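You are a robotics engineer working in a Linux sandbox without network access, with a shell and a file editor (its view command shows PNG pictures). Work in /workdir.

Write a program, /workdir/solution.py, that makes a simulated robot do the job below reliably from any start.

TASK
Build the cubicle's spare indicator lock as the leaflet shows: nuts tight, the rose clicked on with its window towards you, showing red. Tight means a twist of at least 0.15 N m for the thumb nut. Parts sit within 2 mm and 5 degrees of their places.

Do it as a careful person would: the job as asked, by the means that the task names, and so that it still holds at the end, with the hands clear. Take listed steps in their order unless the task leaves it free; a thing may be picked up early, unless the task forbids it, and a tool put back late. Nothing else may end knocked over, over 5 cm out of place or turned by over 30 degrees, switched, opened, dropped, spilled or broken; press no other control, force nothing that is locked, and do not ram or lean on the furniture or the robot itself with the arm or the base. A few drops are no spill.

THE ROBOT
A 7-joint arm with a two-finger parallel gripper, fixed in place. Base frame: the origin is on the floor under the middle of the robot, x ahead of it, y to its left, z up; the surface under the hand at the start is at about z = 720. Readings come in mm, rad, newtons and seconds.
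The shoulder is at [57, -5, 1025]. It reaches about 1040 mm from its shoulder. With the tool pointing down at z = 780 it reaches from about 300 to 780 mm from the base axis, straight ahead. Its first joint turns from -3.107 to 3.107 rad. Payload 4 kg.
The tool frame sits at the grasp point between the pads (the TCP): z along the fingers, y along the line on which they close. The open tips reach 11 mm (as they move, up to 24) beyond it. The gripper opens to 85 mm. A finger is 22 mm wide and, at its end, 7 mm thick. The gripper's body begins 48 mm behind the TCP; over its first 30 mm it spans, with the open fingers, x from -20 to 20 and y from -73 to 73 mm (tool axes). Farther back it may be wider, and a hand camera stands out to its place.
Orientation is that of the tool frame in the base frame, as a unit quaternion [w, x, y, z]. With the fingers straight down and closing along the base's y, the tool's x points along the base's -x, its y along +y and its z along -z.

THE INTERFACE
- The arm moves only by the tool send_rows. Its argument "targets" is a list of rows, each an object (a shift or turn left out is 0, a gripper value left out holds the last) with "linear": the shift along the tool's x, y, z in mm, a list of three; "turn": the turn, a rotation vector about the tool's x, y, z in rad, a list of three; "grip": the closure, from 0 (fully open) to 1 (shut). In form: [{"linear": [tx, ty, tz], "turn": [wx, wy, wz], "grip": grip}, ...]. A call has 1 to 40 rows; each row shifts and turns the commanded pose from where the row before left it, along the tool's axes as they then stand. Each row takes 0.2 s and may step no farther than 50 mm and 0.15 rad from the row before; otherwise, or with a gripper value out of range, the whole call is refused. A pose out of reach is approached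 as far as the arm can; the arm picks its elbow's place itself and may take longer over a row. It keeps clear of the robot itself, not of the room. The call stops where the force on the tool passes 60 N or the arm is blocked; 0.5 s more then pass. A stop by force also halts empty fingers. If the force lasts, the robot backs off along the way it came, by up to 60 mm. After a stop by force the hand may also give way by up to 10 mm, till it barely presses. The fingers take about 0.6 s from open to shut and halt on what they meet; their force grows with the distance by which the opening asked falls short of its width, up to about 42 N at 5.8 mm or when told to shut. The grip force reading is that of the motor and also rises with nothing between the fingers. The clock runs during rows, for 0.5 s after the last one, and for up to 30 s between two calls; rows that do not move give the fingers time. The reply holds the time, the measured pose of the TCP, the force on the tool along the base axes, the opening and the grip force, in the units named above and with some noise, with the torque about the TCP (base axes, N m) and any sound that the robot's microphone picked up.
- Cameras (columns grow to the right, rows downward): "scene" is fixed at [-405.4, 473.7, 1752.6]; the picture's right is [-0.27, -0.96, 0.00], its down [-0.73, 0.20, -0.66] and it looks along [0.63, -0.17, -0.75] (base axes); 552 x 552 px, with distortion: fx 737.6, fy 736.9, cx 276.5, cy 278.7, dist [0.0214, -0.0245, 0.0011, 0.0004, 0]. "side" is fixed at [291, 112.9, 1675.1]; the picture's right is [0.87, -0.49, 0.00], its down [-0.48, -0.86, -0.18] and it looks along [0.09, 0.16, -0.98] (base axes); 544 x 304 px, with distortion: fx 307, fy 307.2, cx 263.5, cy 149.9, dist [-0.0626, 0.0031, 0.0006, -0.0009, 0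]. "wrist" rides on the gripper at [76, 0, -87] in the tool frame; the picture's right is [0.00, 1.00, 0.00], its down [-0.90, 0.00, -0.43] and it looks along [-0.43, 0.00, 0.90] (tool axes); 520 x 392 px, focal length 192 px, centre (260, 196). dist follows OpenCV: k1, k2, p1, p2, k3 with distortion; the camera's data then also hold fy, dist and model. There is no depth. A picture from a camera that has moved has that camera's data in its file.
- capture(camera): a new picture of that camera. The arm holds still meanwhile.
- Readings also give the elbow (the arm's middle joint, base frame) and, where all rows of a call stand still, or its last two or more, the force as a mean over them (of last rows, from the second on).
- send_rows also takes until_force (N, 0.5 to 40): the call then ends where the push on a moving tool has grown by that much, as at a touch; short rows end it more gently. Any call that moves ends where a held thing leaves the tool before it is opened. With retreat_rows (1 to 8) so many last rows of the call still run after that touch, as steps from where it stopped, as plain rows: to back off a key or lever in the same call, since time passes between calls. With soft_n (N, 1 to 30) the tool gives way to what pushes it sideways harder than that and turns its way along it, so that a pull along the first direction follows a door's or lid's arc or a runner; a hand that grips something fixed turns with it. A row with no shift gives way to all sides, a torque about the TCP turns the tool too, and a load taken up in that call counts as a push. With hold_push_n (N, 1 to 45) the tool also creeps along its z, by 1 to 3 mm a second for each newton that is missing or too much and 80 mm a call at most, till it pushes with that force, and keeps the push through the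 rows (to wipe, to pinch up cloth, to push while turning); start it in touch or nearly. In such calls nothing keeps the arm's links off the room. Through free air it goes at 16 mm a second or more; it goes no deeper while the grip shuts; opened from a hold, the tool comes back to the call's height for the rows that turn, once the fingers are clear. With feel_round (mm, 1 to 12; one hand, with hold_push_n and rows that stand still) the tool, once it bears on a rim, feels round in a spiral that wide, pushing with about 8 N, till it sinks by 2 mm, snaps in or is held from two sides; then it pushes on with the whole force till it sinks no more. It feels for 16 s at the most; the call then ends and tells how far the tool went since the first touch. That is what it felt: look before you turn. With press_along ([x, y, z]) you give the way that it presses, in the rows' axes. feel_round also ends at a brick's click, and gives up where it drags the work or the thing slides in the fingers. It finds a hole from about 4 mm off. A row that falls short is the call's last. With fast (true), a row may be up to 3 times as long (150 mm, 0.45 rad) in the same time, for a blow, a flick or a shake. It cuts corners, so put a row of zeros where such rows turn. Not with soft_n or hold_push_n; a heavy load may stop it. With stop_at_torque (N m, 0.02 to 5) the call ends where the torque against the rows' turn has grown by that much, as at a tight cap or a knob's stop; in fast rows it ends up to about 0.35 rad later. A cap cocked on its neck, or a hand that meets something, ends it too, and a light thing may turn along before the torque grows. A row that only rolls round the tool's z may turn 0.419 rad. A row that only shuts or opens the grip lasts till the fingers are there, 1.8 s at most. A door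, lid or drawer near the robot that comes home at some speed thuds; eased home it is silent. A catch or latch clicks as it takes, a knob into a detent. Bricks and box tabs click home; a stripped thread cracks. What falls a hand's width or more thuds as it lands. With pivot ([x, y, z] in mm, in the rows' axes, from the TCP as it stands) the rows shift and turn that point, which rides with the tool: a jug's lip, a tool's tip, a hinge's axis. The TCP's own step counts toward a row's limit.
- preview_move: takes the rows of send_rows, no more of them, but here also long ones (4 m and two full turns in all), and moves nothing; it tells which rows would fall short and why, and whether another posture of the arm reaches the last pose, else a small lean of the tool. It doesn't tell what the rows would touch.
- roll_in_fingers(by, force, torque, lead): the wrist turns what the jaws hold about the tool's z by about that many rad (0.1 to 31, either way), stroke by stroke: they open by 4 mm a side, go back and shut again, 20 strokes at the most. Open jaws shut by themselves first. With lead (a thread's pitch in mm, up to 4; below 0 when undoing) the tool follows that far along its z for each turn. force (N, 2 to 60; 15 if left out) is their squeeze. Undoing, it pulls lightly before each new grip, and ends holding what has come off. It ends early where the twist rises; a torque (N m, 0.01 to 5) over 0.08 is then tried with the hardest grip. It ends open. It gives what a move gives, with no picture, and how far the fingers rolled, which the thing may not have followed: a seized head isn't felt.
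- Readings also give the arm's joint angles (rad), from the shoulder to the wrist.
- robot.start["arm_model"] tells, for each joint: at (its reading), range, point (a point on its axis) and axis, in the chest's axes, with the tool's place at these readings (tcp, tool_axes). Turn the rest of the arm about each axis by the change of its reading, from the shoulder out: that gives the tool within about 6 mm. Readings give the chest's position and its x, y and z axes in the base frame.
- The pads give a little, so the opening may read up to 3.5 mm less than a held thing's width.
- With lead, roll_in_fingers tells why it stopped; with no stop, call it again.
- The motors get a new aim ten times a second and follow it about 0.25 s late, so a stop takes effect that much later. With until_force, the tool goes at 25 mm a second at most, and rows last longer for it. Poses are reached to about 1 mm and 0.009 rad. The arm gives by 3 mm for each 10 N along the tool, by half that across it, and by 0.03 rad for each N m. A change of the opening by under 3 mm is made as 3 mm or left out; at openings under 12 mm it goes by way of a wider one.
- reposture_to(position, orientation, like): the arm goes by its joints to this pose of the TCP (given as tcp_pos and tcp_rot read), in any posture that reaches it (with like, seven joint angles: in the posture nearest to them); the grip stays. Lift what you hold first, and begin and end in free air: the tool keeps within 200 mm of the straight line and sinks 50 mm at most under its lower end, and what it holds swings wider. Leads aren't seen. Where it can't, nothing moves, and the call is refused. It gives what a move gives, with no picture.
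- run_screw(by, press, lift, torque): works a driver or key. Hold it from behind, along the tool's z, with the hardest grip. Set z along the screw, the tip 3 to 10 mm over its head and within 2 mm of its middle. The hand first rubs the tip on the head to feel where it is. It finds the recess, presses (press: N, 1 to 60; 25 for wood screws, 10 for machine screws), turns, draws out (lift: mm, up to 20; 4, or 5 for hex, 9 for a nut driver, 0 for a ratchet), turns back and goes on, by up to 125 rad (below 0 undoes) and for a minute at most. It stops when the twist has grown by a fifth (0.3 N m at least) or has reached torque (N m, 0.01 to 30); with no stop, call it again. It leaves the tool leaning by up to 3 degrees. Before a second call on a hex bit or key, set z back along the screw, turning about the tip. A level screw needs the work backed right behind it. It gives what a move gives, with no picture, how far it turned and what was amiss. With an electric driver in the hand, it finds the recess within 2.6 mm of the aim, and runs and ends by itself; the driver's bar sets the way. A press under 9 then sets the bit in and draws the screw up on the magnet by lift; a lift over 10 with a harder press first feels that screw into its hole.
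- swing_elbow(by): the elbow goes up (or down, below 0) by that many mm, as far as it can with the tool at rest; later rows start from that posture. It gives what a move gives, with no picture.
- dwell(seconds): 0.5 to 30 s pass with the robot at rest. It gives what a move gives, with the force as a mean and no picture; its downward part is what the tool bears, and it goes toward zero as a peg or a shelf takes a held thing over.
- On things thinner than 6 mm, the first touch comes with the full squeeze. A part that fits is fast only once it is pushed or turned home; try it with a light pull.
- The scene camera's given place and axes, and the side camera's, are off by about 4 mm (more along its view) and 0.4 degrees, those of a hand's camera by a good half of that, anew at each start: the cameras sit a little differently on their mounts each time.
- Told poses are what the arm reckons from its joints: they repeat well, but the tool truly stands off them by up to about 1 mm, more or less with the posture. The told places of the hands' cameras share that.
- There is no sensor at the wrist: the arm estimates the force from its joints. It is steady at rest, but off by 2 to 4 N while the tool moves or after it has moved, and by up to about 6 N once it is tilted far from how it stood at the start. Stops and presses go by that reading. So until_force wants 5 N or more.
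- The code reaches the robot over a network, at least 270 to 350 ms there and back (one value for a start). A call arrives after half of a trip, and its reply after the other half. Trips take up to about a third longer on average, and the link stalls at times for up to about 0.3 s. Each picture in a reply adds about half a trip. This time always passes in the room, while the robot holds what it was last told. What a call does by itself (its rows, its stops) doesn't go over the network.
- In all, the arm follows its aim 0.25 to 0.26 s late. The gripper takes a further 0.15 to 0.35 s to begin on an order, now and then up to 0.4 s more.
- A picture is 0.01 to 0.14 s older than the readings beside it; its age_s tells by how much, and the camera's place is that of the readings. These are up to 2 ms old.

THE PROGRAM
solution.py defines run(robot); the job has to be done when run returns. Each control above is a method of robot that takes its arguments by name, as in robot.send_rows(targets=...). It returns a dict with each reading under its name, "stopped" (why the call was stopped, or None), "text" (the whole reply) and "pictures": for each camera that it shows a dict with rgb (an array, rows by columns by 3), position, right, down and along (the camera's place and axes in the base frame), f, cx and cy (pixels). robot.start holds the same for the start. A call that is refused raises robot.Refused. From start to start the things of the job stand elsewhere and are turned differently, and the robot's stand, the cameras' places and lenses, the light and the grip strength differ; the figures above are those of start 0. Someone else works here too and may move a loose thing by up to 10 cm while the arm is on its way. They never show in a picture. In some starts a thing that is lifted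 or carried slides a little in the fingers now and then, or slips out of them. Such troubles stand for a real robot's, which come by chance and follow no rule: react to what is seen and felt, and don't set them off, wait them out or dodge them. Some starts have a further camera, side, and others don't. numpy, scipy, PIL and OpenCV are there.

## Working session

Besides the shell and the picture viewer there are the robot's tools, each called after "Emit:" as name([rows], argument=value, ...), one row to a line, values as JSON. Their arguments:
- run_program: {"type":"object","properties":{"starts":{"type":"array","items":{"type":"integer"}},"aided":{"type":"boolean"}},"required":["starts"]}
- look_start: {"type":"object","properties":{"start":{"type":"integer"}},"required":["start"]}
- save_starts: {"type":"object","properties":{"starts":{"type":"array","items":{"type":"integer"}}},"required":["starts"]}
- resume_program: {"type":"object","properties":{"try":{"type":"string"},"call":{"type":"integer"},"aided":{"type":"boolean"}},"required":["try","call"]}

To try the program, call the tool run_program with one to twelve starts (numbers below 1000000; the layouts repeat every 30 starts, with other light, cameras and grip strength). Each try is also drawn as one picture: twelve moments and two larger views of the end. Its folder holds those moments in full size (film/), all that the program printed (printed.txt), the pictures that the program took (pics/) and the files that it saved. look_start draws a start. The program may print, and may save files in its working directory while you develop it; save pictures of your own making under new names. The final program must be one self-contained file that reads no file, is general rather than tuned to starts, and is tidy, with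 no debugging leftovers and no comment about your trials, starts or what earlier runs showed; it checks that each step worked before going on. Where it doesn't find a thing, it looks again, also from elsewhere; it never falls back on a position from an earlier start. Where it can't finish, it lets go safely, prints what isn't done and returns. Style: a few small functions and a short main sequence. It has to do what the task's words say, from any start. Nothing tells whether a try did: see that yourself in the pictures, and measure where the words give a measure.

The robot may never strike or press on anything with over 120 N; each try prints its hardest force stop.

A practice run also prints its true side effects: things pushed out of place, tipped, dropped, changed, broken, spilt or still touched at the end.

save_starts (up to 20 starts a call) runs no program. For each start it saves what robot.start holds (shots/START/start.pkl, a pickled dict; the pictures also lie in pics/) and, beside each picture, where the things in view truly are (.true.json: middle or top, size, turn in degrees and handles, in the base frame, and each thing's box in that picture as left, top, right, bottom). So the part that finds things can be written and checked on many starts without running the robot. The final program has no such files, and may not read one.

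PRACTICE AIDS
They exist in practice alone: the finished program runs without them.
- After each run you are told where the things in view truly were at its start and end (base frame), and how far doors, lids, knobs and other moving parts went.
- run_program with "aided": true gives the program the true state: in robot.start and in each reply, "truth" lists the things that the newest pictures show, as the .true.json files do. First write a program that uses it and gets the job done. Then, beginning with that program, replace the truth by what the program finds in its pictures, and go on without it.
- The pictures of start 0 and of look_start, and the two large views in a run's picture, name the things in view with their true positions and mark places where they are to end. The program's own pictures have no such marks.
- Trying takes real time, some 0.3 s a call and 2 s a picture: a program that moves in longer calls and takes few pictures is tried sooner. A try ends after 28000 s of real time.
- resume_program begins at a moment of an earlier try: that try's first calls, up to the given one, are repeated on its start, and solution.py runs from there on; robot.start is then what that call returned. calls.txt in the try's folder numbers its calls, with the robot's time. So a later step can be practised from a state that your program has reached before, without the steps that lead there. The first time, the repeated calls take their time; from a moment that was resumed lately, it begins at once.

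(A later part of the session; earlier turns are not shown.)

```bash
cd /workdir && ls && wc -l src/*.py && cat mk.sh && cat src/a_base.py src/b_shape.py src/c_parts.py
```

```text
body.py
crops.py
dev.py
edit.py
eng0.py
exp1.py
exp2.py
fault.py
fit6.pkl
geo.py
hubfit.py
lib.py
lib0.py
mk.sh
mkresume.py
mont.py
mounts.pkl
ortho.py
pics
runs
shots
show.sh
solution.py
src
src_015
start0
state.py
summ.py
t1.py
t10.py
t11.py
t12.py
t13.py
t14.py
t15.py
t16.py
t17.py
t18.py
t19.py
t2.py
t20.py
t21.py
t22.py
t23.py
t24.py
t25.py
t26.py
t27.py
t3.py
t4.py
t5.py
t6.py
t7.py
t8.py
t9.py
tail.py
up.py
v
  102 src/a_base.py
  123 src/b_shape.py
  153 src/c_parts.py
  154 src/d_vision.py
  139 src/e_search.py
  155 src/f_arm.py
  224 src/g_bench.py
   62 src/h_plan.py
  184 src/i_steps.py
 1296 total
#!/bin/bash
cd /workdir; out=$1; shift; for f in src/[a-z]_*.py "$@"; do cat $f; echo; echo; done | cat -s | awk 'BEGIN{b=0} /^$/{b++;next} {if(b>0){print ""; if($0 ~ /^(def |class |@|# ---)/ && prev !~ /^# ---/ || ($0 ~ /^[A-Z]/ && prev ~ /^ /)) print ""} b=0; print; prev=$0}' > $out
"""Assembles the cubicle's indicator lock in the leaflet's order.

Lengths are in mm, angles in rad. Poses are 4 x 4 matrices. Each part is found and measured by
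matching a model of its edges to the hand camera's pictures.
"""
import copy
from contextlib import suppress
from dataclasses import dataclass
from functools import cache, cached_property
from itertools import islice, product

import cv2
import numpy as np
from numpy.linalg import inv, norm
from scipy.sparse import csr_matrix
from scipy.spatial.transform import Rotation


class Trouble(Exception):
    """A step did not work out."""


# ---------------------------------------------------------------- poses

def spin(vector):
    return Rotation.from_rotvec(vector).as_matrix()


def spin_of(matrix):
    return Rotation.from_matrix(matrix[:3, :3]).as_rotvec()


def pose(place=(0, 0, 0), axes=np.eye(3)):
    m = np.eye(4)
    m[:3, :3], m[:3, 3] = axes, place
    return m


def shift(x=0.0, y=0.0, z=0.0):
    return pose((x, y, z))


def turn(x=0.0, y=0.0, z=0.0):
    return pose(axes=spin((x, y, z)))


def twist(six):
    return pose(six[:3], spin(six[3:]))


def twist_of(m):
    return np.r_[m[:3, 3], spin_of(m)]


def apply(m, points):
    """Maps points by a pose, or by each pose of a stack."""
    if m.ndim == 2:
        return np.asarray(points) @ m[:3, :3].T + m[:3, 3]
    return points @ m[:, :3, :3].transpose(0, 2, 1) + m[:, None, :3, 3]


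def wrap(angle):
    return (angle + np.pi) % (2 * np.pi) - np.pi


def heading(m):
    return np.arctan2(m[..., 1, 0], m[..., 0, 0])


def tilt(m):
    return np.arccos(np.clip(m[..., 2, 2], -1, 1))


def levelled(m):
    return pose(m[:3, 3]) @ turn(z=heading(m))


def apart(a, b):
    """The distance and the angle between two poses."""
    return norm((a - b)[:3, 3]), norm(spin_of(inv(a) @ b))


def blend(known, seen):
    """A pose part of the way to what a single picture shows, or all the way if that is clearly different."""
    return known @ twist(twist_of(inv(known) @ seen) * np.clip(apart(known, seen)[0] - 1, 0.4, 1))


def grid(*axes):
    return np.stack(np.meshgrid(*axes, indexing="ij"), -1).reshape(-1, len(axes)).astype(float)


def round_about(count):
    return np.arange(count) * 2 * np.pi / count


def second(pair):
    return pair[1]


DOWN = turn(x=np.pi)


# ---------------------------------------------------------------- shapes

GREY, BRASS, RED, BLUE, GREEN, EDGES = range(6)


class Shape:
    """Boxes and upright cylinders, with points sampled along the edges that show."""

    def __init__(self):
        self.boxes, self.cylinders, self.guards, self.spots = [], [], [], np.zeros((0, 4))
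        self.points, self.tangents = np.zeros((0, 3)), np.zeros((0, 3))

    @staticmethod
    def steps(length):
        count = max(2, int(length / 1.3))
        return (np.arange(count) + 0.5) / count

    def edge(self, points, tangents):
        self.points, self.tangents = np.vstack([self.points, points]), np.vstack([self.tangents, tangents])
        return self

    def line(self, a, b):
        way = np.subtract(b, a)
        t = self.steps(norm(way))[:, None]
        return self.edge(a + t * way, 0 * t + way / norm(way))

    def arc(self, x, y, r, z, start=0.0, span=2 * np.pi):
        a = start + span * self.steps(r * span)
        return self.edge(np.c_[x + r * np.cos(a), y + r * np.sin(a), z + 0 * a], np.c_[-np.sin(a), np.cos(a), 0 * a])

    def loop(self, corners, z):
        for a, b in zip(corners, corners[1:] + corners[:1]):
            self.line((*a, z), (*b, z))
        return self

    def rect(self, x0, x1, y0, y1, z):
        return self.loop([(x0, y0), (x1, y0), (x1, y1), (x0, y1)], z)

    def solid(self, x0, x1, y0, y1, z0, z1):
        self.boxes.append(np.sort([[x0, y0, z0], [x1, y1, z1]], axis=0))
        return self

    def box(self, x0, x1, y0, y1, z0, z1):
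        for x, y in (x0, y0), (x0, y1), (x1, y0), (x1, y1):
            self.line((x, y, z0), (x, y, z1))
        return self.solid(x0, x1, y0, y1, z0, z1).rect(x0, x1, y0, y1, z0).rect(x0, x1, y0, y1, z1)

    def rod(self, x, y, r, z0, z1):
        self.cylinders.append((x, y, r, z0, z1))
        return self

    def cylinder(self, x, y, r, z0, z1):
        return self.rod(x, y, r, z0, z1).arc(x, y, r, z0).arc(x, y, r, z1)

    def guard(self, x, y, r, z0, z1):
        """A cylinder that is in the fingers' way but hides nothing."""
        self.guards.append((x, y, r, z0, z1))
        return self

    def paint(self, colour, xs, ys, zs):
        """Notes spots within the shape at which it shows a colour."""
        self.spots = np.vstack([self.spots, grid(xs, ys, zs, [colour])])
        return self

    @cached_property
    def middle(self):
        return (self.points.min(0) + self.points.max(0)) / 2

    @cached_property
    def radius(self):
        return norm(self.points - self.middle, axis=1).max()

    def outline(self, eyes, every=1):
        """Edge points and their directions, as seen from each of the eyes."""
        points, tangents = [np.tile(self.points[::every], (len(eyes), 1, 1))], [self.tangents[::every]]
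        for x, y, r, z0, z1 in self.cylinders:
            dx, dy, t = eyes[:, :1] - x, eyes[:, 1:2] - y, self.steps((z1 - z0) / every)
            for side in -1, 1:
                a = np.arctan2(dy, dx) + side * np.arccos(r / np.maximum(r, np.hypot(dx, dy))) + 0 * t
                points.append(np.stack([x + r * np.cos(a), y + r * np.sin(a), z0 + (z1 - z0) * t + 0 * a], -1))
                tangents.append(np.tile([0, 0, 1.0], (len(t), 1)))
        return np.concatenate(points, 1), np.vstack(tangents)

    def hides(self, points, eye, skin=0.06):
        """Whether a solid lies between each point and the eye."""
        ray = eye - points + 1e-7
        hidden = np.zeros(ray.shape[:-1], bool)
        for low, high in self.boxes:
            enter, leave = 0, 1
            for k in range(3):
                a, b = (low[k] + skin - points[..., k]) / ray[..., k], (high[k] - skin - points[..., k]) / ray[..., k]
                enter, leave = np.maximum(enter, np.minimum(a, b)), np.minimum(leave, np.maximum(a, b))
            hidden |= enter < leave
        flat = (ray[..., :2] ** 2).sum(-1)
        for x, y, r, z0, z1 in self.cylinders:
            q = points[..., :2] - (x, y)
            middle = -(q * ray[..., :2]).sum(-1) / flat
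            half = np.sqrt((middle ** 2 - ((q ** 2).sum(-1) - (r - skin) ** 2) / flat).clip(0))
            a, b = (z0 + skin - points[..., 2]) / ray[..., 2], (z1 - skin - points[..., 2]) / ray[..., 2]
            hidden |= (np.maximum(middle - half, np.minimum(a, b)).clip(0)
                       < np.minimum(middle + half, np.maximum(a, b)).clip(max=1))
        return hidden

    def distance(self, points):
        """From each point to the nearest solid, below zero inside."""
        gaps = [abs(points - (low + high) / 2) - (high - low) / 2 for low, high in self.boxes]
        gaps += [np.stack([norm(points[..., :2] - (x, y), axis=-1) - r,
                           abs(points[..., 2] - (z0 + z1) / 2) - (z1 - z0) / 2], -1)
                 for x, y, r, z0, z1 in self.cylinders + self.guards]
        return np.min([norm(g.clip(0), axis=-1) + g.max(-1).clip(max=0) for g in gaps], axis=0)




def clearance(points, things):
    """From each point to the nearest of the things, which are pairs of a shape and its pose."""
    least = np.full(len(points), 99.0)
    for shape, at in things:
        local = apply(inv(at), points)
        near = norm(local - shape.middle, axis=1) < shape.radius + 60
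        if near.any():
            least[near] = np.minimum(least[near], shape.distance(local[near]))
    return least
def case_shape():
    s = Shape().box(-85, 85, -43, 43, 0, 10).solid(-65, 65, -28, 28, 10, 14).solid(-65, -62.1, -28, 28, 10, 27.7)
    half = [(62.1, 8.6), (65, 8.6), (65, 28), (-65, 28)]
    s.loop(half + [(x, -y) for x, y in half[::-1]] + [(62.1, -25.1), (-62.1, -25.1), (-62.1, 25.1), (62.1, 25.1)], 27.7)
    s.cylinder(-14, 0, 10, 14, 17.8).arc(-14, 0, 6.3, 17.8)
    for k in -1, 1:
        s.solid(-65, 65, 25.1 * k, 28 * k, 10, 27.7).solid(62.1, 65, 8.6 * k, 28 * k, 10, 27.7)
        s.box(22, 28, 8.4 * k, 11.9 * k, 14, 21).rod(-36, 9 * k, 2, 14, 22)
        s.cylinder(53 * k, 16 * k, 4.5, 14, 27.9).rod(53 * k, 16 * k, 2.5, 27.9, 41)
    return s.paint(GREY, (-80, -30, 30, 80), (-38, 0, 38), [9])


def block_shape():
    s = Shape().box(-5.95, 5.95, -14.95, 14.95, 0, 12.8).box(5.7, 11.3, -2.9, 2.9, 5, 12.6)
    s.paint(GREY, (-4, 4), (-13, -4, 4, 13), (2, 11)).paint(GREY, [9], [0], [9])
    return s.arc(0, 9, 2.25, 12.8).arc(0, -9, 2.25, 12.8)


def hub_shape():
    s = Shape().cylinder(0, 0, 5.75, 0.4, 4.2).cylinder(0, 0, 8.95, 4.2, 7.6).rod(0, 0, 7.85, 7.6, 17.7)
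    s.arc(0, 0, 7.85, 7.6).rod(0, 0, 6.9, 17.7, 18.45).arc(0, 0, 7.2, 18.55).rect(-3.1, 3.1, -3.1, 3.1, 18.8)
    s.paint(BRASS, (-4.5, 4.5), (-4.5, 4.5), (6, 11, 16)).paint(BRASS, (11, 14, 18), (-2.8, 2.8), [6.3])
    return s.box(8, 20.4, -4.5, 4.5, 5, 7.7).cylinder(16.4, 0, 2.1, 7.7, 12.5)


def bar_shape():
    s = Shape().box(-22.1, 40.9, -7.8, 7.8, 0, 13).box(-41.15, -22.1, -10, 10, 9.2, 13.25)
    return s.rect(-38.3, -32.2, -5.9, 5.9, 13.25).paint(GREY, (-27, -15, 0, 20, 38), (-6, 6), (9, 12))


def cover_shape():
    s = Shape().solid(-65, 65, -28, 28, 0, 2).rect(-65, 65, -28, 28, 2).arc(-14, 0, 8.5, 2)
    s.paint(GREY, (-61, -30, 0, 30, 61), (-24, 24), [1]).guard(-14, 0, 20.6, 2, 4.6)
    return s.arc(53, 16, 3, 2).arc(-53, -16, 3, 2).arc(-14, 0, 18.1, 4.6).arc(-14, 0, 20.6, 4.6)


def nut_shape():
    s = Shape().cylinder(0, 0, 10, 0, 12).arc(0, 0, 2.6, 12).arc(0, 0, 2.6, 0)
    return s.paint(BRASS, (-5.5, 5.5), (-5.5, 5.5), (2, 6, 10))


def disc_shape():
    s = Shape().cylinder(0, 0, 17, 10, 18).line((-17, 0, 18), (17, 0, 18)).box(-3, 3, -3, 3, 0, 10)
    return s.paint(RED, (-10, 0, 10), (-10, -4), [17]).paint(BLUE, (-10, 0, 10), (4, 10), [17])


def rose_shape():
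    s = Shape().cylinder(0, 0, 24, 0, 12.6).rod(0, 0, 22.5, 12.6, 14.2).arc(0, 0, 22.5, 14.2)
    s.paint(GREY, (-15, 15), (-15, 0, 15), (3, 12))
    start, span = np.radians(-129), np.radians(78)
    for _ in range(3):  # the window alone tells the turn, so it counts threefold
        s.arc(0, 0, 7.6, 14.2, start, span).arc(0, 0, 16.2, 14.2, start, span)
        for a in start, start + span:
            s.line(*[(r * np.cos(a), r * np.sin(a), 14.2) for r in (7.6, 16.2)])
    return s


def board_shape():
    """The work board with its rests, and the table under it."""
    s = Shape().solid(-289, 289, -133.5, 133.5, -9, 0).rect(-288.7, 288.7, -133.3, 133.3, 0).solid(-700, 700, -180, 400, -60, -9)
    return s.solid(-60, 60, -98, -52, 0, 8).rod(-220, -65, 11.5, 0, 5).rod(145, 10, 11.5, 0, 12.5)


def tip_depth(gap):
    """How far the fingertips reach beyond the TCP at this opening."""
    return np.sqrt(56 ** 2 - (gap / 2 - 6) ** 2) - 31.9


def finger_shape(gap):
    """What hides things from the hand camera, in the tool frame."""
    s, tip = Shape().solid(-35, 35, -45, 45, -140, -48), tip_depth(gap)
    for k in -1, 1:
        s.solid(-12, 12, k * (gap / 2 + 0.5), k * (gap / 2 + 10), tip - 40, tip + 1)
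        s.solid(-21, 21, k * max(gap / 2 - 6, 8), k * (gap / 2 + 40), -70, tip - 36)
    return s


def pad_shape():
    """The edges of the wide open pads, in the tool frame."""
    s = Shape()
    for k in -1, 1:
        s.line((11, 49.3 * k, -24), (11, 49.3 * k, 8)).line((11, 44.25 * k, -24), (11, 44.25 * k, 5))
        s.line((-10.75, 42.6 * k, -24), (-10.75, 42.6 * k, 5.5)).line((-5, 42.6 * k, 11.5), (5, 42.6 * k, 11.5))
        s.line((11, 44.6 * k, -25.75), (11, 48.3 * k, -25.75)).line((11, 44.6 * k, 8.75), (11, 48.3 * k, 8.75))
    return s


@cache
def hand_points(*gaps):
    """Points on the hand and wrist, with the fingers at each of these openings, in the tool frame."""
    points = [grid((45, 70, 98), (0, 45), (-72, -100, -125)), grid((-40, 0, 40), (0, 45), (-120, -190, -260, -340))]
    for gap in gaps:
        y, tip = gap / 2, tip_depth(gap)
        points += [grid(np.linspace(-11, 11, 7), (y, y + 3.4, y + 6.8), tip - np.array([0, 3, 6, 10, 16, 24]))]
        points += [grid((-8, 0, 8), [y + 3 + 0.4 * up], [tip - up]) for up in (13, 19, 26, 37)]
        points += [grid((-20, 0, 20), (0, 20, y + 31), (-35, -48, -78))]
    return np.vstack([np.vstack(points) * (1, side, 1) for side in (-1, 1)])


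@dataclass(eq=False)
class Part:
    name: str
    shape: Shape
    seat: tuple  # where it belongs, in the case's frame
    depth: float  # from where it first meets what takes it, down to its seat
    slack: float  # how far above its seat it may be let go
    holds: list  # for each: the point to grip, the width there, and the turns about z of the grip
    at: np.ndarray = None  # where it was last seen
    decoys: tuple = ()  # places where a close look didn't show it
    refuge: np.ndarray = None  # where to put it down if need be
    fast: bool = False  # whether it was felt to tighten or heard to click
    fitted: bool = False

    @property
    def certain(self):
        """The likeness above which a find is trusted. Hub and nuts look much alike."""
        return 0.4 if self.shape in (HUB, NUT) else 0.3

    @cached_property
    def grasps(self):
        """Poses of the tool in the part's frame, with the widths gripped and how awkward they are."""
        leans, sides, bites = np.radians([0, 8, 15, 23, 32, 41, 50, 65, 80, 95]), (0, 2, 4, 6, 8), (5, 3, 1.5, 8, 11)
        poses, widths, costs = [], [], []
        for rank, (point, width, yaws) in enumerate(self.holds):
            turns = shift(*point) @ np.array([turn(z=yaw) for yaw in yaws])
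            for lean, side, bite in product({*leans, *-leans}, {*sides, *np.negative(sides)}, bites):
                poses += list(turns @ turn(y=lean) @ shift(side, 0, tip_depth(width) - bite) @ DOWN)
                costs += [0.5 * rank + 0.8 * abs(lean) + 0.03 * abs(side) + 0.02 * abs(bite - 5)] * len(yaws)
                widths += [width] * len(yaws)
        return np.array(poses), np.array(widths), np.array(costs)


def lock_parts():
    """In the leaflet's order. Seated, all are turned like the case."""
    ways, all_round = round_about(2), round_about(24)
    return [
        Part("click block", block_shape(), (-36, 0, 14), 9, 6.3, [((0, 0, 10), 30, ways), ((2.7, 0, 10), 17.3, ways + np.pi / 2)]),
        Part("crank hub", HUB, (-14, 0, 14), 4, 1.8, [((0, 0, 15), 15.6, all_round)]),
        Part("latch bar", bar_shape(), (37.75, 0, 14), 14, 4, [((-1, 0, 11), 15.8, ways)]),
        Part("cover", COVER, (0, 0, 28), 14, 7, [((0, 0, -0.5), 56, ways)]),
        Part("left nut", NUT, (-53, -16, 36), 6, 2, [((0, 0, 6.5), 20, all_round)]),
        Part("right nut", NUT, (53, 16, 36), 6, 2, [((0, 0, 6.5), 20, all_round)]),
        Part("disc", disc_shape(), (-14, 0, 23), 10, 6, [((0, 0, 15), 34, all_round)]),
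        Part("rose", ROSE, (-14, 0, 30), 12, 3.2, [((0, 0, 7), 48, all_round)])]


CASE, HUB, COVER, NUT, ROSE = case_shape(), hub_shape(), cover_shape(), nut_shape(), rose_shape()
BOARD, PADS = board_shape(), pad_shape()
LEAFLET, LEAFLET_PLACE = Shape().box(-350, 350, 0, 60, -20, 320), shift(0, 134, -9) @ turn(x=-np.pi / 6)
BOARD_HEIGHT = 729
TOLD_MOUNT = shift(75.8, 0, -86.65) @ turn(y=-0.4447) @ turn(z=np.pi / 2)
```

```bash
cd /workdir && cat src/d_vision.py src/e_search.py
```

```text
# ---------------------------------------------------------------- fitting shapes to pictures

def hues(rgb):
    """For each pixel, as logarithms: red over green, blue over green, and green."""
    r, g, b = np.log(cv2.GaussianBlur(rgb.astype(np.float32), (0, 0), 0.8) + 8).transpose(2, 0, 1)
    return np.dstack([r - g, b - g, g])


def colours(hue):
    """How surely each pixel is GREY, BRASS, RED, BLUE and GREEN."""
    def above(value, limit):
        return (0.5 + (value - limit) / 0.14).clip(0, 1)
    r, b = hue[..., 0], hue[..., 1]
    red, blue = above(r, 0.45) * above(b, -0.3), above(b, 0.45)
    brass, green = above(-b, 0.36) * above(r, -0.15), above(-r, 0.22) * (1 - blue)
    return np.array([1 - np.max([brass, red, blue, green], axis=0), brass, red, blue, green])


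class View:
    """A picture, with the poses of its camera and of the tool."""

    def __init__(self, picture, mount=TOLD_MOUNT, gap=85.0):
        axes = Rotation.from_matrix(np.c_[picture["right"], picture["down"], picture["along"]]).as_matrix()
        self.tool = pose(picture["position"], axes) @ inv(TOLD_MOUNT)
        self.camera, self.fingers = self.tool @ mount, finger_shape(gap)
        self.rgb, self.f, self.maps = picture["rgb"], picture["f"], {}
        self.centre = np.array([picture["cx"], picture["cy"]]) - 0.5
        light = (self.rgb.astype(np.float32) + 4) ** 1.8
        sharp, gain = cv2.GaussianBlur(light, (0, 0), 0.6), cv2.GaussianBlur(light, (0, 0), 4) ** -0.72 / 115
        self.slopes = cv2.Scharr(sharp, -1, 1, 0) * gain, cv2.Scharr(sharp, -1, 0, 1) * gain

    @cached_property
    def colours(self):
        return colours(hues(self.rgb))

    def layers(self, coarse):
        """Maps of the colours, then of the edges in eight directions, shrunk by that factor."""
        if coarse not in self.maps:
            (gx, gy), angles, brush = self.slopes, np.arange(8) * np.pi / 8, np.ones((2 * coarse + 1,) * 2)
            total = (gx ** 2 + gy ** 2).sum(-1) + 1e-6
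            edges = [((gx * np.cos(a) + gy * np.sin(a)) ** 2).sum(-1) ** 2 / total / (total + 0.25) for a in angles]
            edges = [cv2.GaussianBlur(cv2.dilate(e, brush), (0, 0), 0.8 * coarse) for e in edges]
            self.maps[coarse] = np.array([layer[::coarse, ::coarse] for layer in (*self.colours, *edges)], np.float32)
        return self.maps[coarse]

    @cached_property
    def busy(self):
        """Where edges run in crossing directions, as round a part and not along a table's edge."""
        gx, gy = self.slopes
        xx, xy, yy = (gx * gx).sum(-1), (gx * gy).sum(-1), (gy * gy).sum(-1)
        xx, xy, yy = (cv2.GaussianBlur(a * (xx + yy) / ((xx + yy) ** 2 + 0.3), (0, 0), 6) for a in (xx, xy, yy))
        return (14 * (xx + yy - np.hypot(xx - yy, 2 * xy)) - 0.5).clip(0, 1)

    def pixels(self, local):
        return self.centre + self.f * local[..., :2] / local[..., 2:].clip(1)

    def project(self, points):
        return self.pixels(apply(inv(self.camera), points))

    def shows(self, points, others=()):
        """Whether each point lies in the picture, behind neither the fingers nor other things."""
        uv = self.project(points)
        seen = (uv > 4).all(-1) & (uv < np.array(self.rgb.shape[1::-1]) - 5).all(-1)
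        for shape, at in [(self.fingers, self.tool), *others]:
            seen &= ~shape.hides(apply(inv(at), points), apply(inv(at), self.camera[:3, 3]))
        return seen

    def outline(self, shape, poses, others=(), every=1):
        """For each pose: edge points (camera frame), their pixels and normals, and which show."""
        local = inv(self.camera) @ poses
        eyes = inv(local)[:, :3, 3]
        points, tangents = shape.outline(eyes, every)
        seen = ~shape.hides(points, eyes[:, None]) & self.shows(apply(poses, points), others)
        near = apply(local, points)
        uv = self.pixels(near)
        along = self.pixels(apply(local, points + 0.1 * tangents)) - uv
        return near, uv, along[..., ::-1] * (1, -1) / (norm(along, axis=-1, keepdims=True) + 1e-9), seen

    def nearest_edges(self, uv, normals, reach):
        """How far along its normal the likeliest edge lies from each pixel, and how clear it is."""
        steps = np.arange(-np.ceil(2.5 * reach), np.ceil(2.5 * reach) + 0.1, 0.25)
        nx, ny = normals.T.astype(np.float32)[..., None]
        lines = [(uv[:, :1] + side * ny + steps * nx, uv[:, 1:] - side * nx + steps * ny) for side in (-0.7, 0.7)]
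        gx, gy = (sum(cv2.remap(slope, *np.float32(line), cv2.INTER_CUBIC) for line in lines) / 2 for slope in self.slopes)
        across = ((gx * nx[..., None] + gy * ny[..., None]) ** 2).sum(-1)
        total, slope = (gx ** 2 + gy ** 2).sum(-1) + 1e-6, np.sqrt(across)
        before, here, after = slope[:, :-2], slope[:, 1:-1], slope[:, 2:]
        clear = ((here >= before) & (here > after)) * ((across / total) ** 2 * across / (across + 0.12))[:, 1:-1]
        best = np.arange(len(uv)), (clear * np.exp(-0.5 * (steps[1:-1] / reach) ** 2)).argmax(1)
        fine = (before - after)[best] / np.minimum((before - 2 * here + after)[best], -1e-6)
        return steps[1:-1][best[1]] + 0.125 * fine.clip(-1, 1), clear[best]

    def match(self, shape, at, reach, others=()):
        """Edge offsets, their weights, and how twists of the shape and the camera change them."""
        near, uv, normals, seen = (a[0] for a in self.outline(shape, at[None], others))
        if not seen.any():
            return np.zeros(0), np.zeros(0), np.zeros((0, 12))
        near, uv, normals = near[seen], uv[seen], normals[seen]
        offsets, clear = self.nearest_edges(uv, normals, reach)
        pull = np.c_[normals, -(normals * near[:, :2]).sum(1) / near[:, 2]] * self.f / near[:, 2:]
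        own = inv(at) @ self.camera
        own_pull = pull @ own[:3, :3].T
        rates = np.c_[own_pull, np.cross(apply(own, near), own_pull), -pull, -np.cross(near, pull)]
        return offsets, clear / (1 + (offsets / (0.6 * reach)) ** 2) ** 2, rates


def matches(views, shape, at, reach, others=()):
    return [np.concatenate(a) for a in zip(*(view.match(shape, at, reach, others) for view in views))]


def agreement(views, shape, at, others=()):
    """From 0 to 1: how far the pictures bear out the shape's edges, whichever way these run."""
    _, weights, rates = matches(views, shape, at, 1.5, others)
    rates = rates[:, :3]
    shares = np.linalg.solve(rates.T @ rates + np.eye(3), rates.T @ (weights[:, None] * rates))
    return np.sqrt(max(0, np.linalg.eigvals(shares).real.min()) * weights.sum() / (len(weights) + 5))


def fit(views, shape, guess, spread, reaches=(3, 2, 1.5, 1, 1), others=(), frame=np.eye(4)):
    """The pose that lays the shape's edges on the pictures'.

    spread: how far it may be from the guess, along and about the axes of frame (given in the shape's)."""
    at, stiffness = guess, 1 / np.array(spread, float) ** 2
    carry = np.array([twist_of(frame @ twist(1e-4 * e) @ inv(frame)) for e in np.eye(6)]).T / 1e-4
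    for reach in reaches:
        offsets, weights, rates = matches(views, shape, at, reach, others)
        rates = rates[:, :6] @ carry
        pulls = rates.T @ (weights * offsets) - stiffness * twist_of(inv(guess @ frame) @ at @ frame)
        step = np.linalg.solve(rates.T @ (weights[:, None] * rates) + np.diag(stiffness), pulls)
        at = at @ frame @ twist(step) @ inv(frame)
    return at


def best_fit(views, shape, guesses, spread, others=(), reaches=(3, 2, 1.5, 1, 1)):
    """Of the fits from each of the guesses, the one that agrees best, and how well."""
    fits = [fit(views, shape, guess, spread, reaches, others) for guess in guesses]
    return max(((at, agreement(views, shape, at, others)) for at in fits), key=second)


def fit_mount(views, shape, at):
    """The camera's pose on the tool, from views all round a level thing and from the open pads."""
    stiffness = 1 / np.array([50, 50, 50, 0.005, 0.005, 1, 3, 3, 4, 0.005, 0.005, 0.005]) ** 2
    mount, total, pad_views = TOLD_MOUNT, np.zeros(12), [copy.copy(view) for view in views]
    for reach, pads in [(reach, 0) for reach in (8, 8, 6, 6, 4, 4, 3, 2, 1.5, 1)] + [(reach, 1) for reach in (2, 2, 1.5, 1, 1, 1)]:
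        for view, pad_view in zip(views, pad_views):
            view.camera, pad_view.camera, pad_view.fingers = view.tool @ mount, mount, Shape()
        offsets, weights, rates = matches(pad_views, PADS, np.eye(4), reach)
        of_pads = offsets, pads * weights, rates * np.repeat([0, 1], 6)
        offsets, weights, rates = (np.concatenate(a) for a in zip(of_pads, matches(views, shape, at, reach)))
        weights = weights / reach ** 2
        step = np.linalg.solve(rates.T @ (weights[:, None] * rates) + np.diag(stiffness),
                               rates.T @ (weights * offsets) - stiffness * total)
        at, mount, total = at @ twist(step[:6]), mount @ twist(step[6:]), total + step
    return at, mount
# ---------------------------------------------------------------- searching pictures for shapes

def even_turns(count):
    """Orientations spread evenly over all there are."""
    s = np.arange(count) + 0.5
    a, b, r = 2 * np.pi * s / np.sqrt(2), 2 * np.pi * s / 1.533751168755204, s / count
    halves = np.sqrt(r) * [np.sin(a), np.cos(a)], np.sqrt(1 - r) * [np.sin(b), np.cos(b)]
    return Rotation.from_quat(np.vstack(halves).T).as_matrix()


@cache
def resting_turns(shape):
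    """Some thousands of orientations in which the shape may lie: none that holds its middle high."""
    def low(turns):
        heights = ((shape.middle - shape.points[::3]) @ turns[:, 2].T).max(0)
        return turns[heights < heights.min() + 14]
    return low(even_turns(4000 * 4000 // len(low(even_turns(4000)))))


UPRIGHT = spin(np.outer(round_about(90), (0, 0, 1)))
LEVEL, LOOSE = [5, 5, 2, 0.01, 0.01, 0.2], [5, 5, 5, 0.3, 0.3, 0.3]


def sums(view, layer, uv, seen, steps, coarse=1):
    """For each pose and each step across the picture: the sum of the layers under the pose's points."""
    layers, uv, steps = view.layers(coarse), (uv / coarse).round(), (steps / coarse).round().astype(np.int32)
    _, height, width = layers.shape
    cells = (layer * height + uv[..., 1]) * width + uv[..., 0]
    cells, columns = np.unique(cells[seen].astype(np.int32), return_inverse=True)
    counts = csr_matrix((np.ones(len(columns), np.float32), (np.nonzero(seen)[0], columns)), (len(uv), len(cells)))
    return np.hstack([counts @ layers.take(cells[:, None] + some @ (1, width), mode="clip")
                      for some in np.array_split(steps, len(steps) // 50 + 1)])


def colour_sums(view, shape, poses, others, steps):
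    spots = apply(poses, shape.spots[:, :3])
    seen = view.shows(spots, others)
    return sums(view, shape.spots[:, 3], view.project(spots), seen, steps), seen.sum(1, keepdims=True)


def brass_overlap(view, shape, at, others):
    """The area common to the shape and the brass around it in the picture, and the area of either."""
    across, eye = np.linspace(-1, 1, 41) * (shape.radius + 8), view.camera[:3, 3]
    patch = apply(at, shape.middle) + grid(across, across, [0]) @ view.camera[:3, :3].T
    patch = patch[view.shows(patch, others)]
    inside = shape.hides(apply(inv(at), 2 * patch - eye), apply(inv(at), eye))
    x, y = view.project(patch).round().astype(int).T
    return np.minimum(view.colours[BRASS, y, x], inside).sum(), np.maximum(view.colours[BRASS, y, x], inside).sum()


def likeness(views, shape, at, others=()):
    """How well the pictures bear out the shape's edges and colours at this pose, from 0 to 1."""
    edges = agreement(views, shape, at, others)
    if BRASS in shape.spots[:, 3]:
        common, either = np.sum([brass_overlap(view, shape, at, others) for view in views], axis=0)
        return np.sqrt(edges) * common / (either + 1)
    hits, count = np.sum([colour_sums(view, shape, at[None], others, np.zeros((1, 2))) for view in views], axis=0)
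    return edges * hits.sum() / max(1, count.sum())


def rough_poses(views, shape, place, turns, others, keep, coarse):
    """The likeliest of these orientations, each with the shape's middle moved to the best spot near place."""
    poses = np.tile(np.eye(4), (len(turns), 1, 1))
    poses[:, :3, :3], poses[:, :3, 3] = turns, place - turns @ shape.middle
    count = np.ceil((3 + shape.radius // 8) / coarse)
    reach = 2 * coarse * np.arange(-count, count + 1)
    moves, totals = grid(reach, reach, (-9, -4.5, 0, 4.5)), [0, 1, 0, 1]
    for view in views:
        steps = view.project(place + moves) - view.project(place)
        _, uv, normals, seen = view.outline(shape, poses, others, every=len(shape.points) // 70 + 1)
        layer = EDGES + np.round(np.arctan2(normals[..., 1], normals[..., 0]) * 8 / np.pi) % 8
        edges = sums(view, layer, uv, seen, steps, coarse), seen.sum(1, keepdims=True)
        totals = [a + b for a, b in zip(totals, edges + colour_sums(view, shape, poses, others, steps))]
    score, found = totals[0] / totals[1] * totals[2] / totals[3], []
    for i in np.argsort(-score.max(1)):
        if all(np.trace(at[:3, :3].T @ turns[i]) < 2.8 for at in found):
            found.append(shift(*moves[score[i].argmax()]) @ poses[i])
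            if len(found) == keep:
                break
    return found


def search(views, shape, place, upright, others, solids):
    """The best pose with the shape's middle near place and the shape resting on the solids, and its likeness."""
    views = sorted((view for view in views if view.shows(place[None]).all()),
                   key=lambda view: norm(view.camera[:3, 3] - place))[:4]
    if not views:
        return None, 0
    turns, spread, keep = (UPRIGHT, LEVEL, 3) if upright else (resting_turns(shape), LOOSE, 14)
    middle, coarse = pose(shape.middle), 1 if upright or shape.radius < 24 else 2

    def polished(at, reaches=(4, 4)[:2 * coarse - 2] + (3, 2, 1.5, 1, 1)):
        at = fit(views, shape, at, spread, reaches, others, middle)
        points = apply(at, shape.points)
        rests = clearance(points, solids).min() < 4.5 and clearance(points, solids[:1]).min() > -4.5
        upside_down = tilt(at) > 2.2 and shape is not NUT
        return at, rests * likeness(views, shape, at, others) * (1 - 0.15 * upside_down)

    best, _ = max(map(polished, rough_poses(views, shape, place, turns, others, keep, coarse)), key=second)
    twins = [np.eye(4), turn(z=np.pi)] + [turn(x=np.pi), turn(y=np.pi)] * (not upright)
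    return max((polished(best @ middle @ twin @ inv(middle), (2, 2, 1.5, 1.5, 1, 1, 1)) for twin in twins), key=second)


def likely_places(views, board, shape, others):
    """The spots on and around the board that show most of the shape's colours, best first."""
    us, vs = np.arange(-402, 403, 3), np.arange(-162, 130, 3)
    cells, own = grid(us, vs, [2]), np.unique(shape.spots[:, 3]).astype(int)
    points, beside = apply(board, cells), (abs(cells[:, :2]) > (286, 131)).any(1)
    total, count = np.zeros(len(cells)), np.full(len(cells), 0.3)
    for view in views:
        x, y = view.project(points).round().astype(int).T
        seen = view.shows(points) & (y < view.centre[1] + 8)
        count[seen] += 1
        seen[seen] = view.shows(points[seen], others)
        x, y = x[seen], y[seen]
        total[seen] += view.colours[own[:, None], y, x].max(0) * np.where(beside[seen] & (GREY in own), view.busy[y, x], 1)
    total[clearance(points + (0, 0, 3), others) < 7] = 0
    share = cv2.GaussianBlur((total / count).reshape(len(us), -1), (0, 0), shape.radius / 8, borderType=cv2.BORDER_CONSTANT).ravel()
    while share.max() > 0.05:
        best = points[share.argmax()]
        share[norm(points - best, axis=1) < 0.7 * shape.radius + 9] = 0
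        yield best + (0, 0, shape.middle[2] - 2)


def board_in(picture, height):
    """The pose of the green board's top, with y away from the robot, or None unless all of it shows."""
    span = np.arange(-1200, 1201, 3)
    ray = grid(span, span, [height]).reshape(len(span), -1, 3) - picture["position"]
    uv = ray @ np.c_[picture["right"], picture["down"]] / (ray @ picture["along"]).clip(1)[..., None]
    bend = 1 + picture.get("dist", [0])[0] * (uv ** 2).sum(-1, keepdims=True).clip(max=2)
    uv = uv * bend * picture["f"] + (picture["cx"] - 0.5, picture["cy"] - 0.5)
    green = colours(hues(cv2.remap(picture["rgb"], uv.astype(np.float32), None, cv2.INTER_LINEAR)))[-1] > 0.5
    green = cv2.morphologyEx(green.astype(np.uint8), cv2.MORPH_OPEN, np.ones((5, 5)))
    for contour in cv2.findContours(green.T.copy(), cv2.RETR_EXTERNAL, cv2.CHAIN_APPROX_SIMPLE)[0]:
        middle, size, degrees = cv2.minAreaRect(contour)
        if (abs(np.sort(size) * 3 / (267, 577) - 1) < 0.08).all():
            at = shift(*(np.array(middle) * 3 - 1200), height) @ turn(z=np.radians(degrees + 90 * (size[0] < size[1])))
            return at if at[:2, 1] @ at[:2, 3] > 0 else at @ turn(z=np.pi)
    return None
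```

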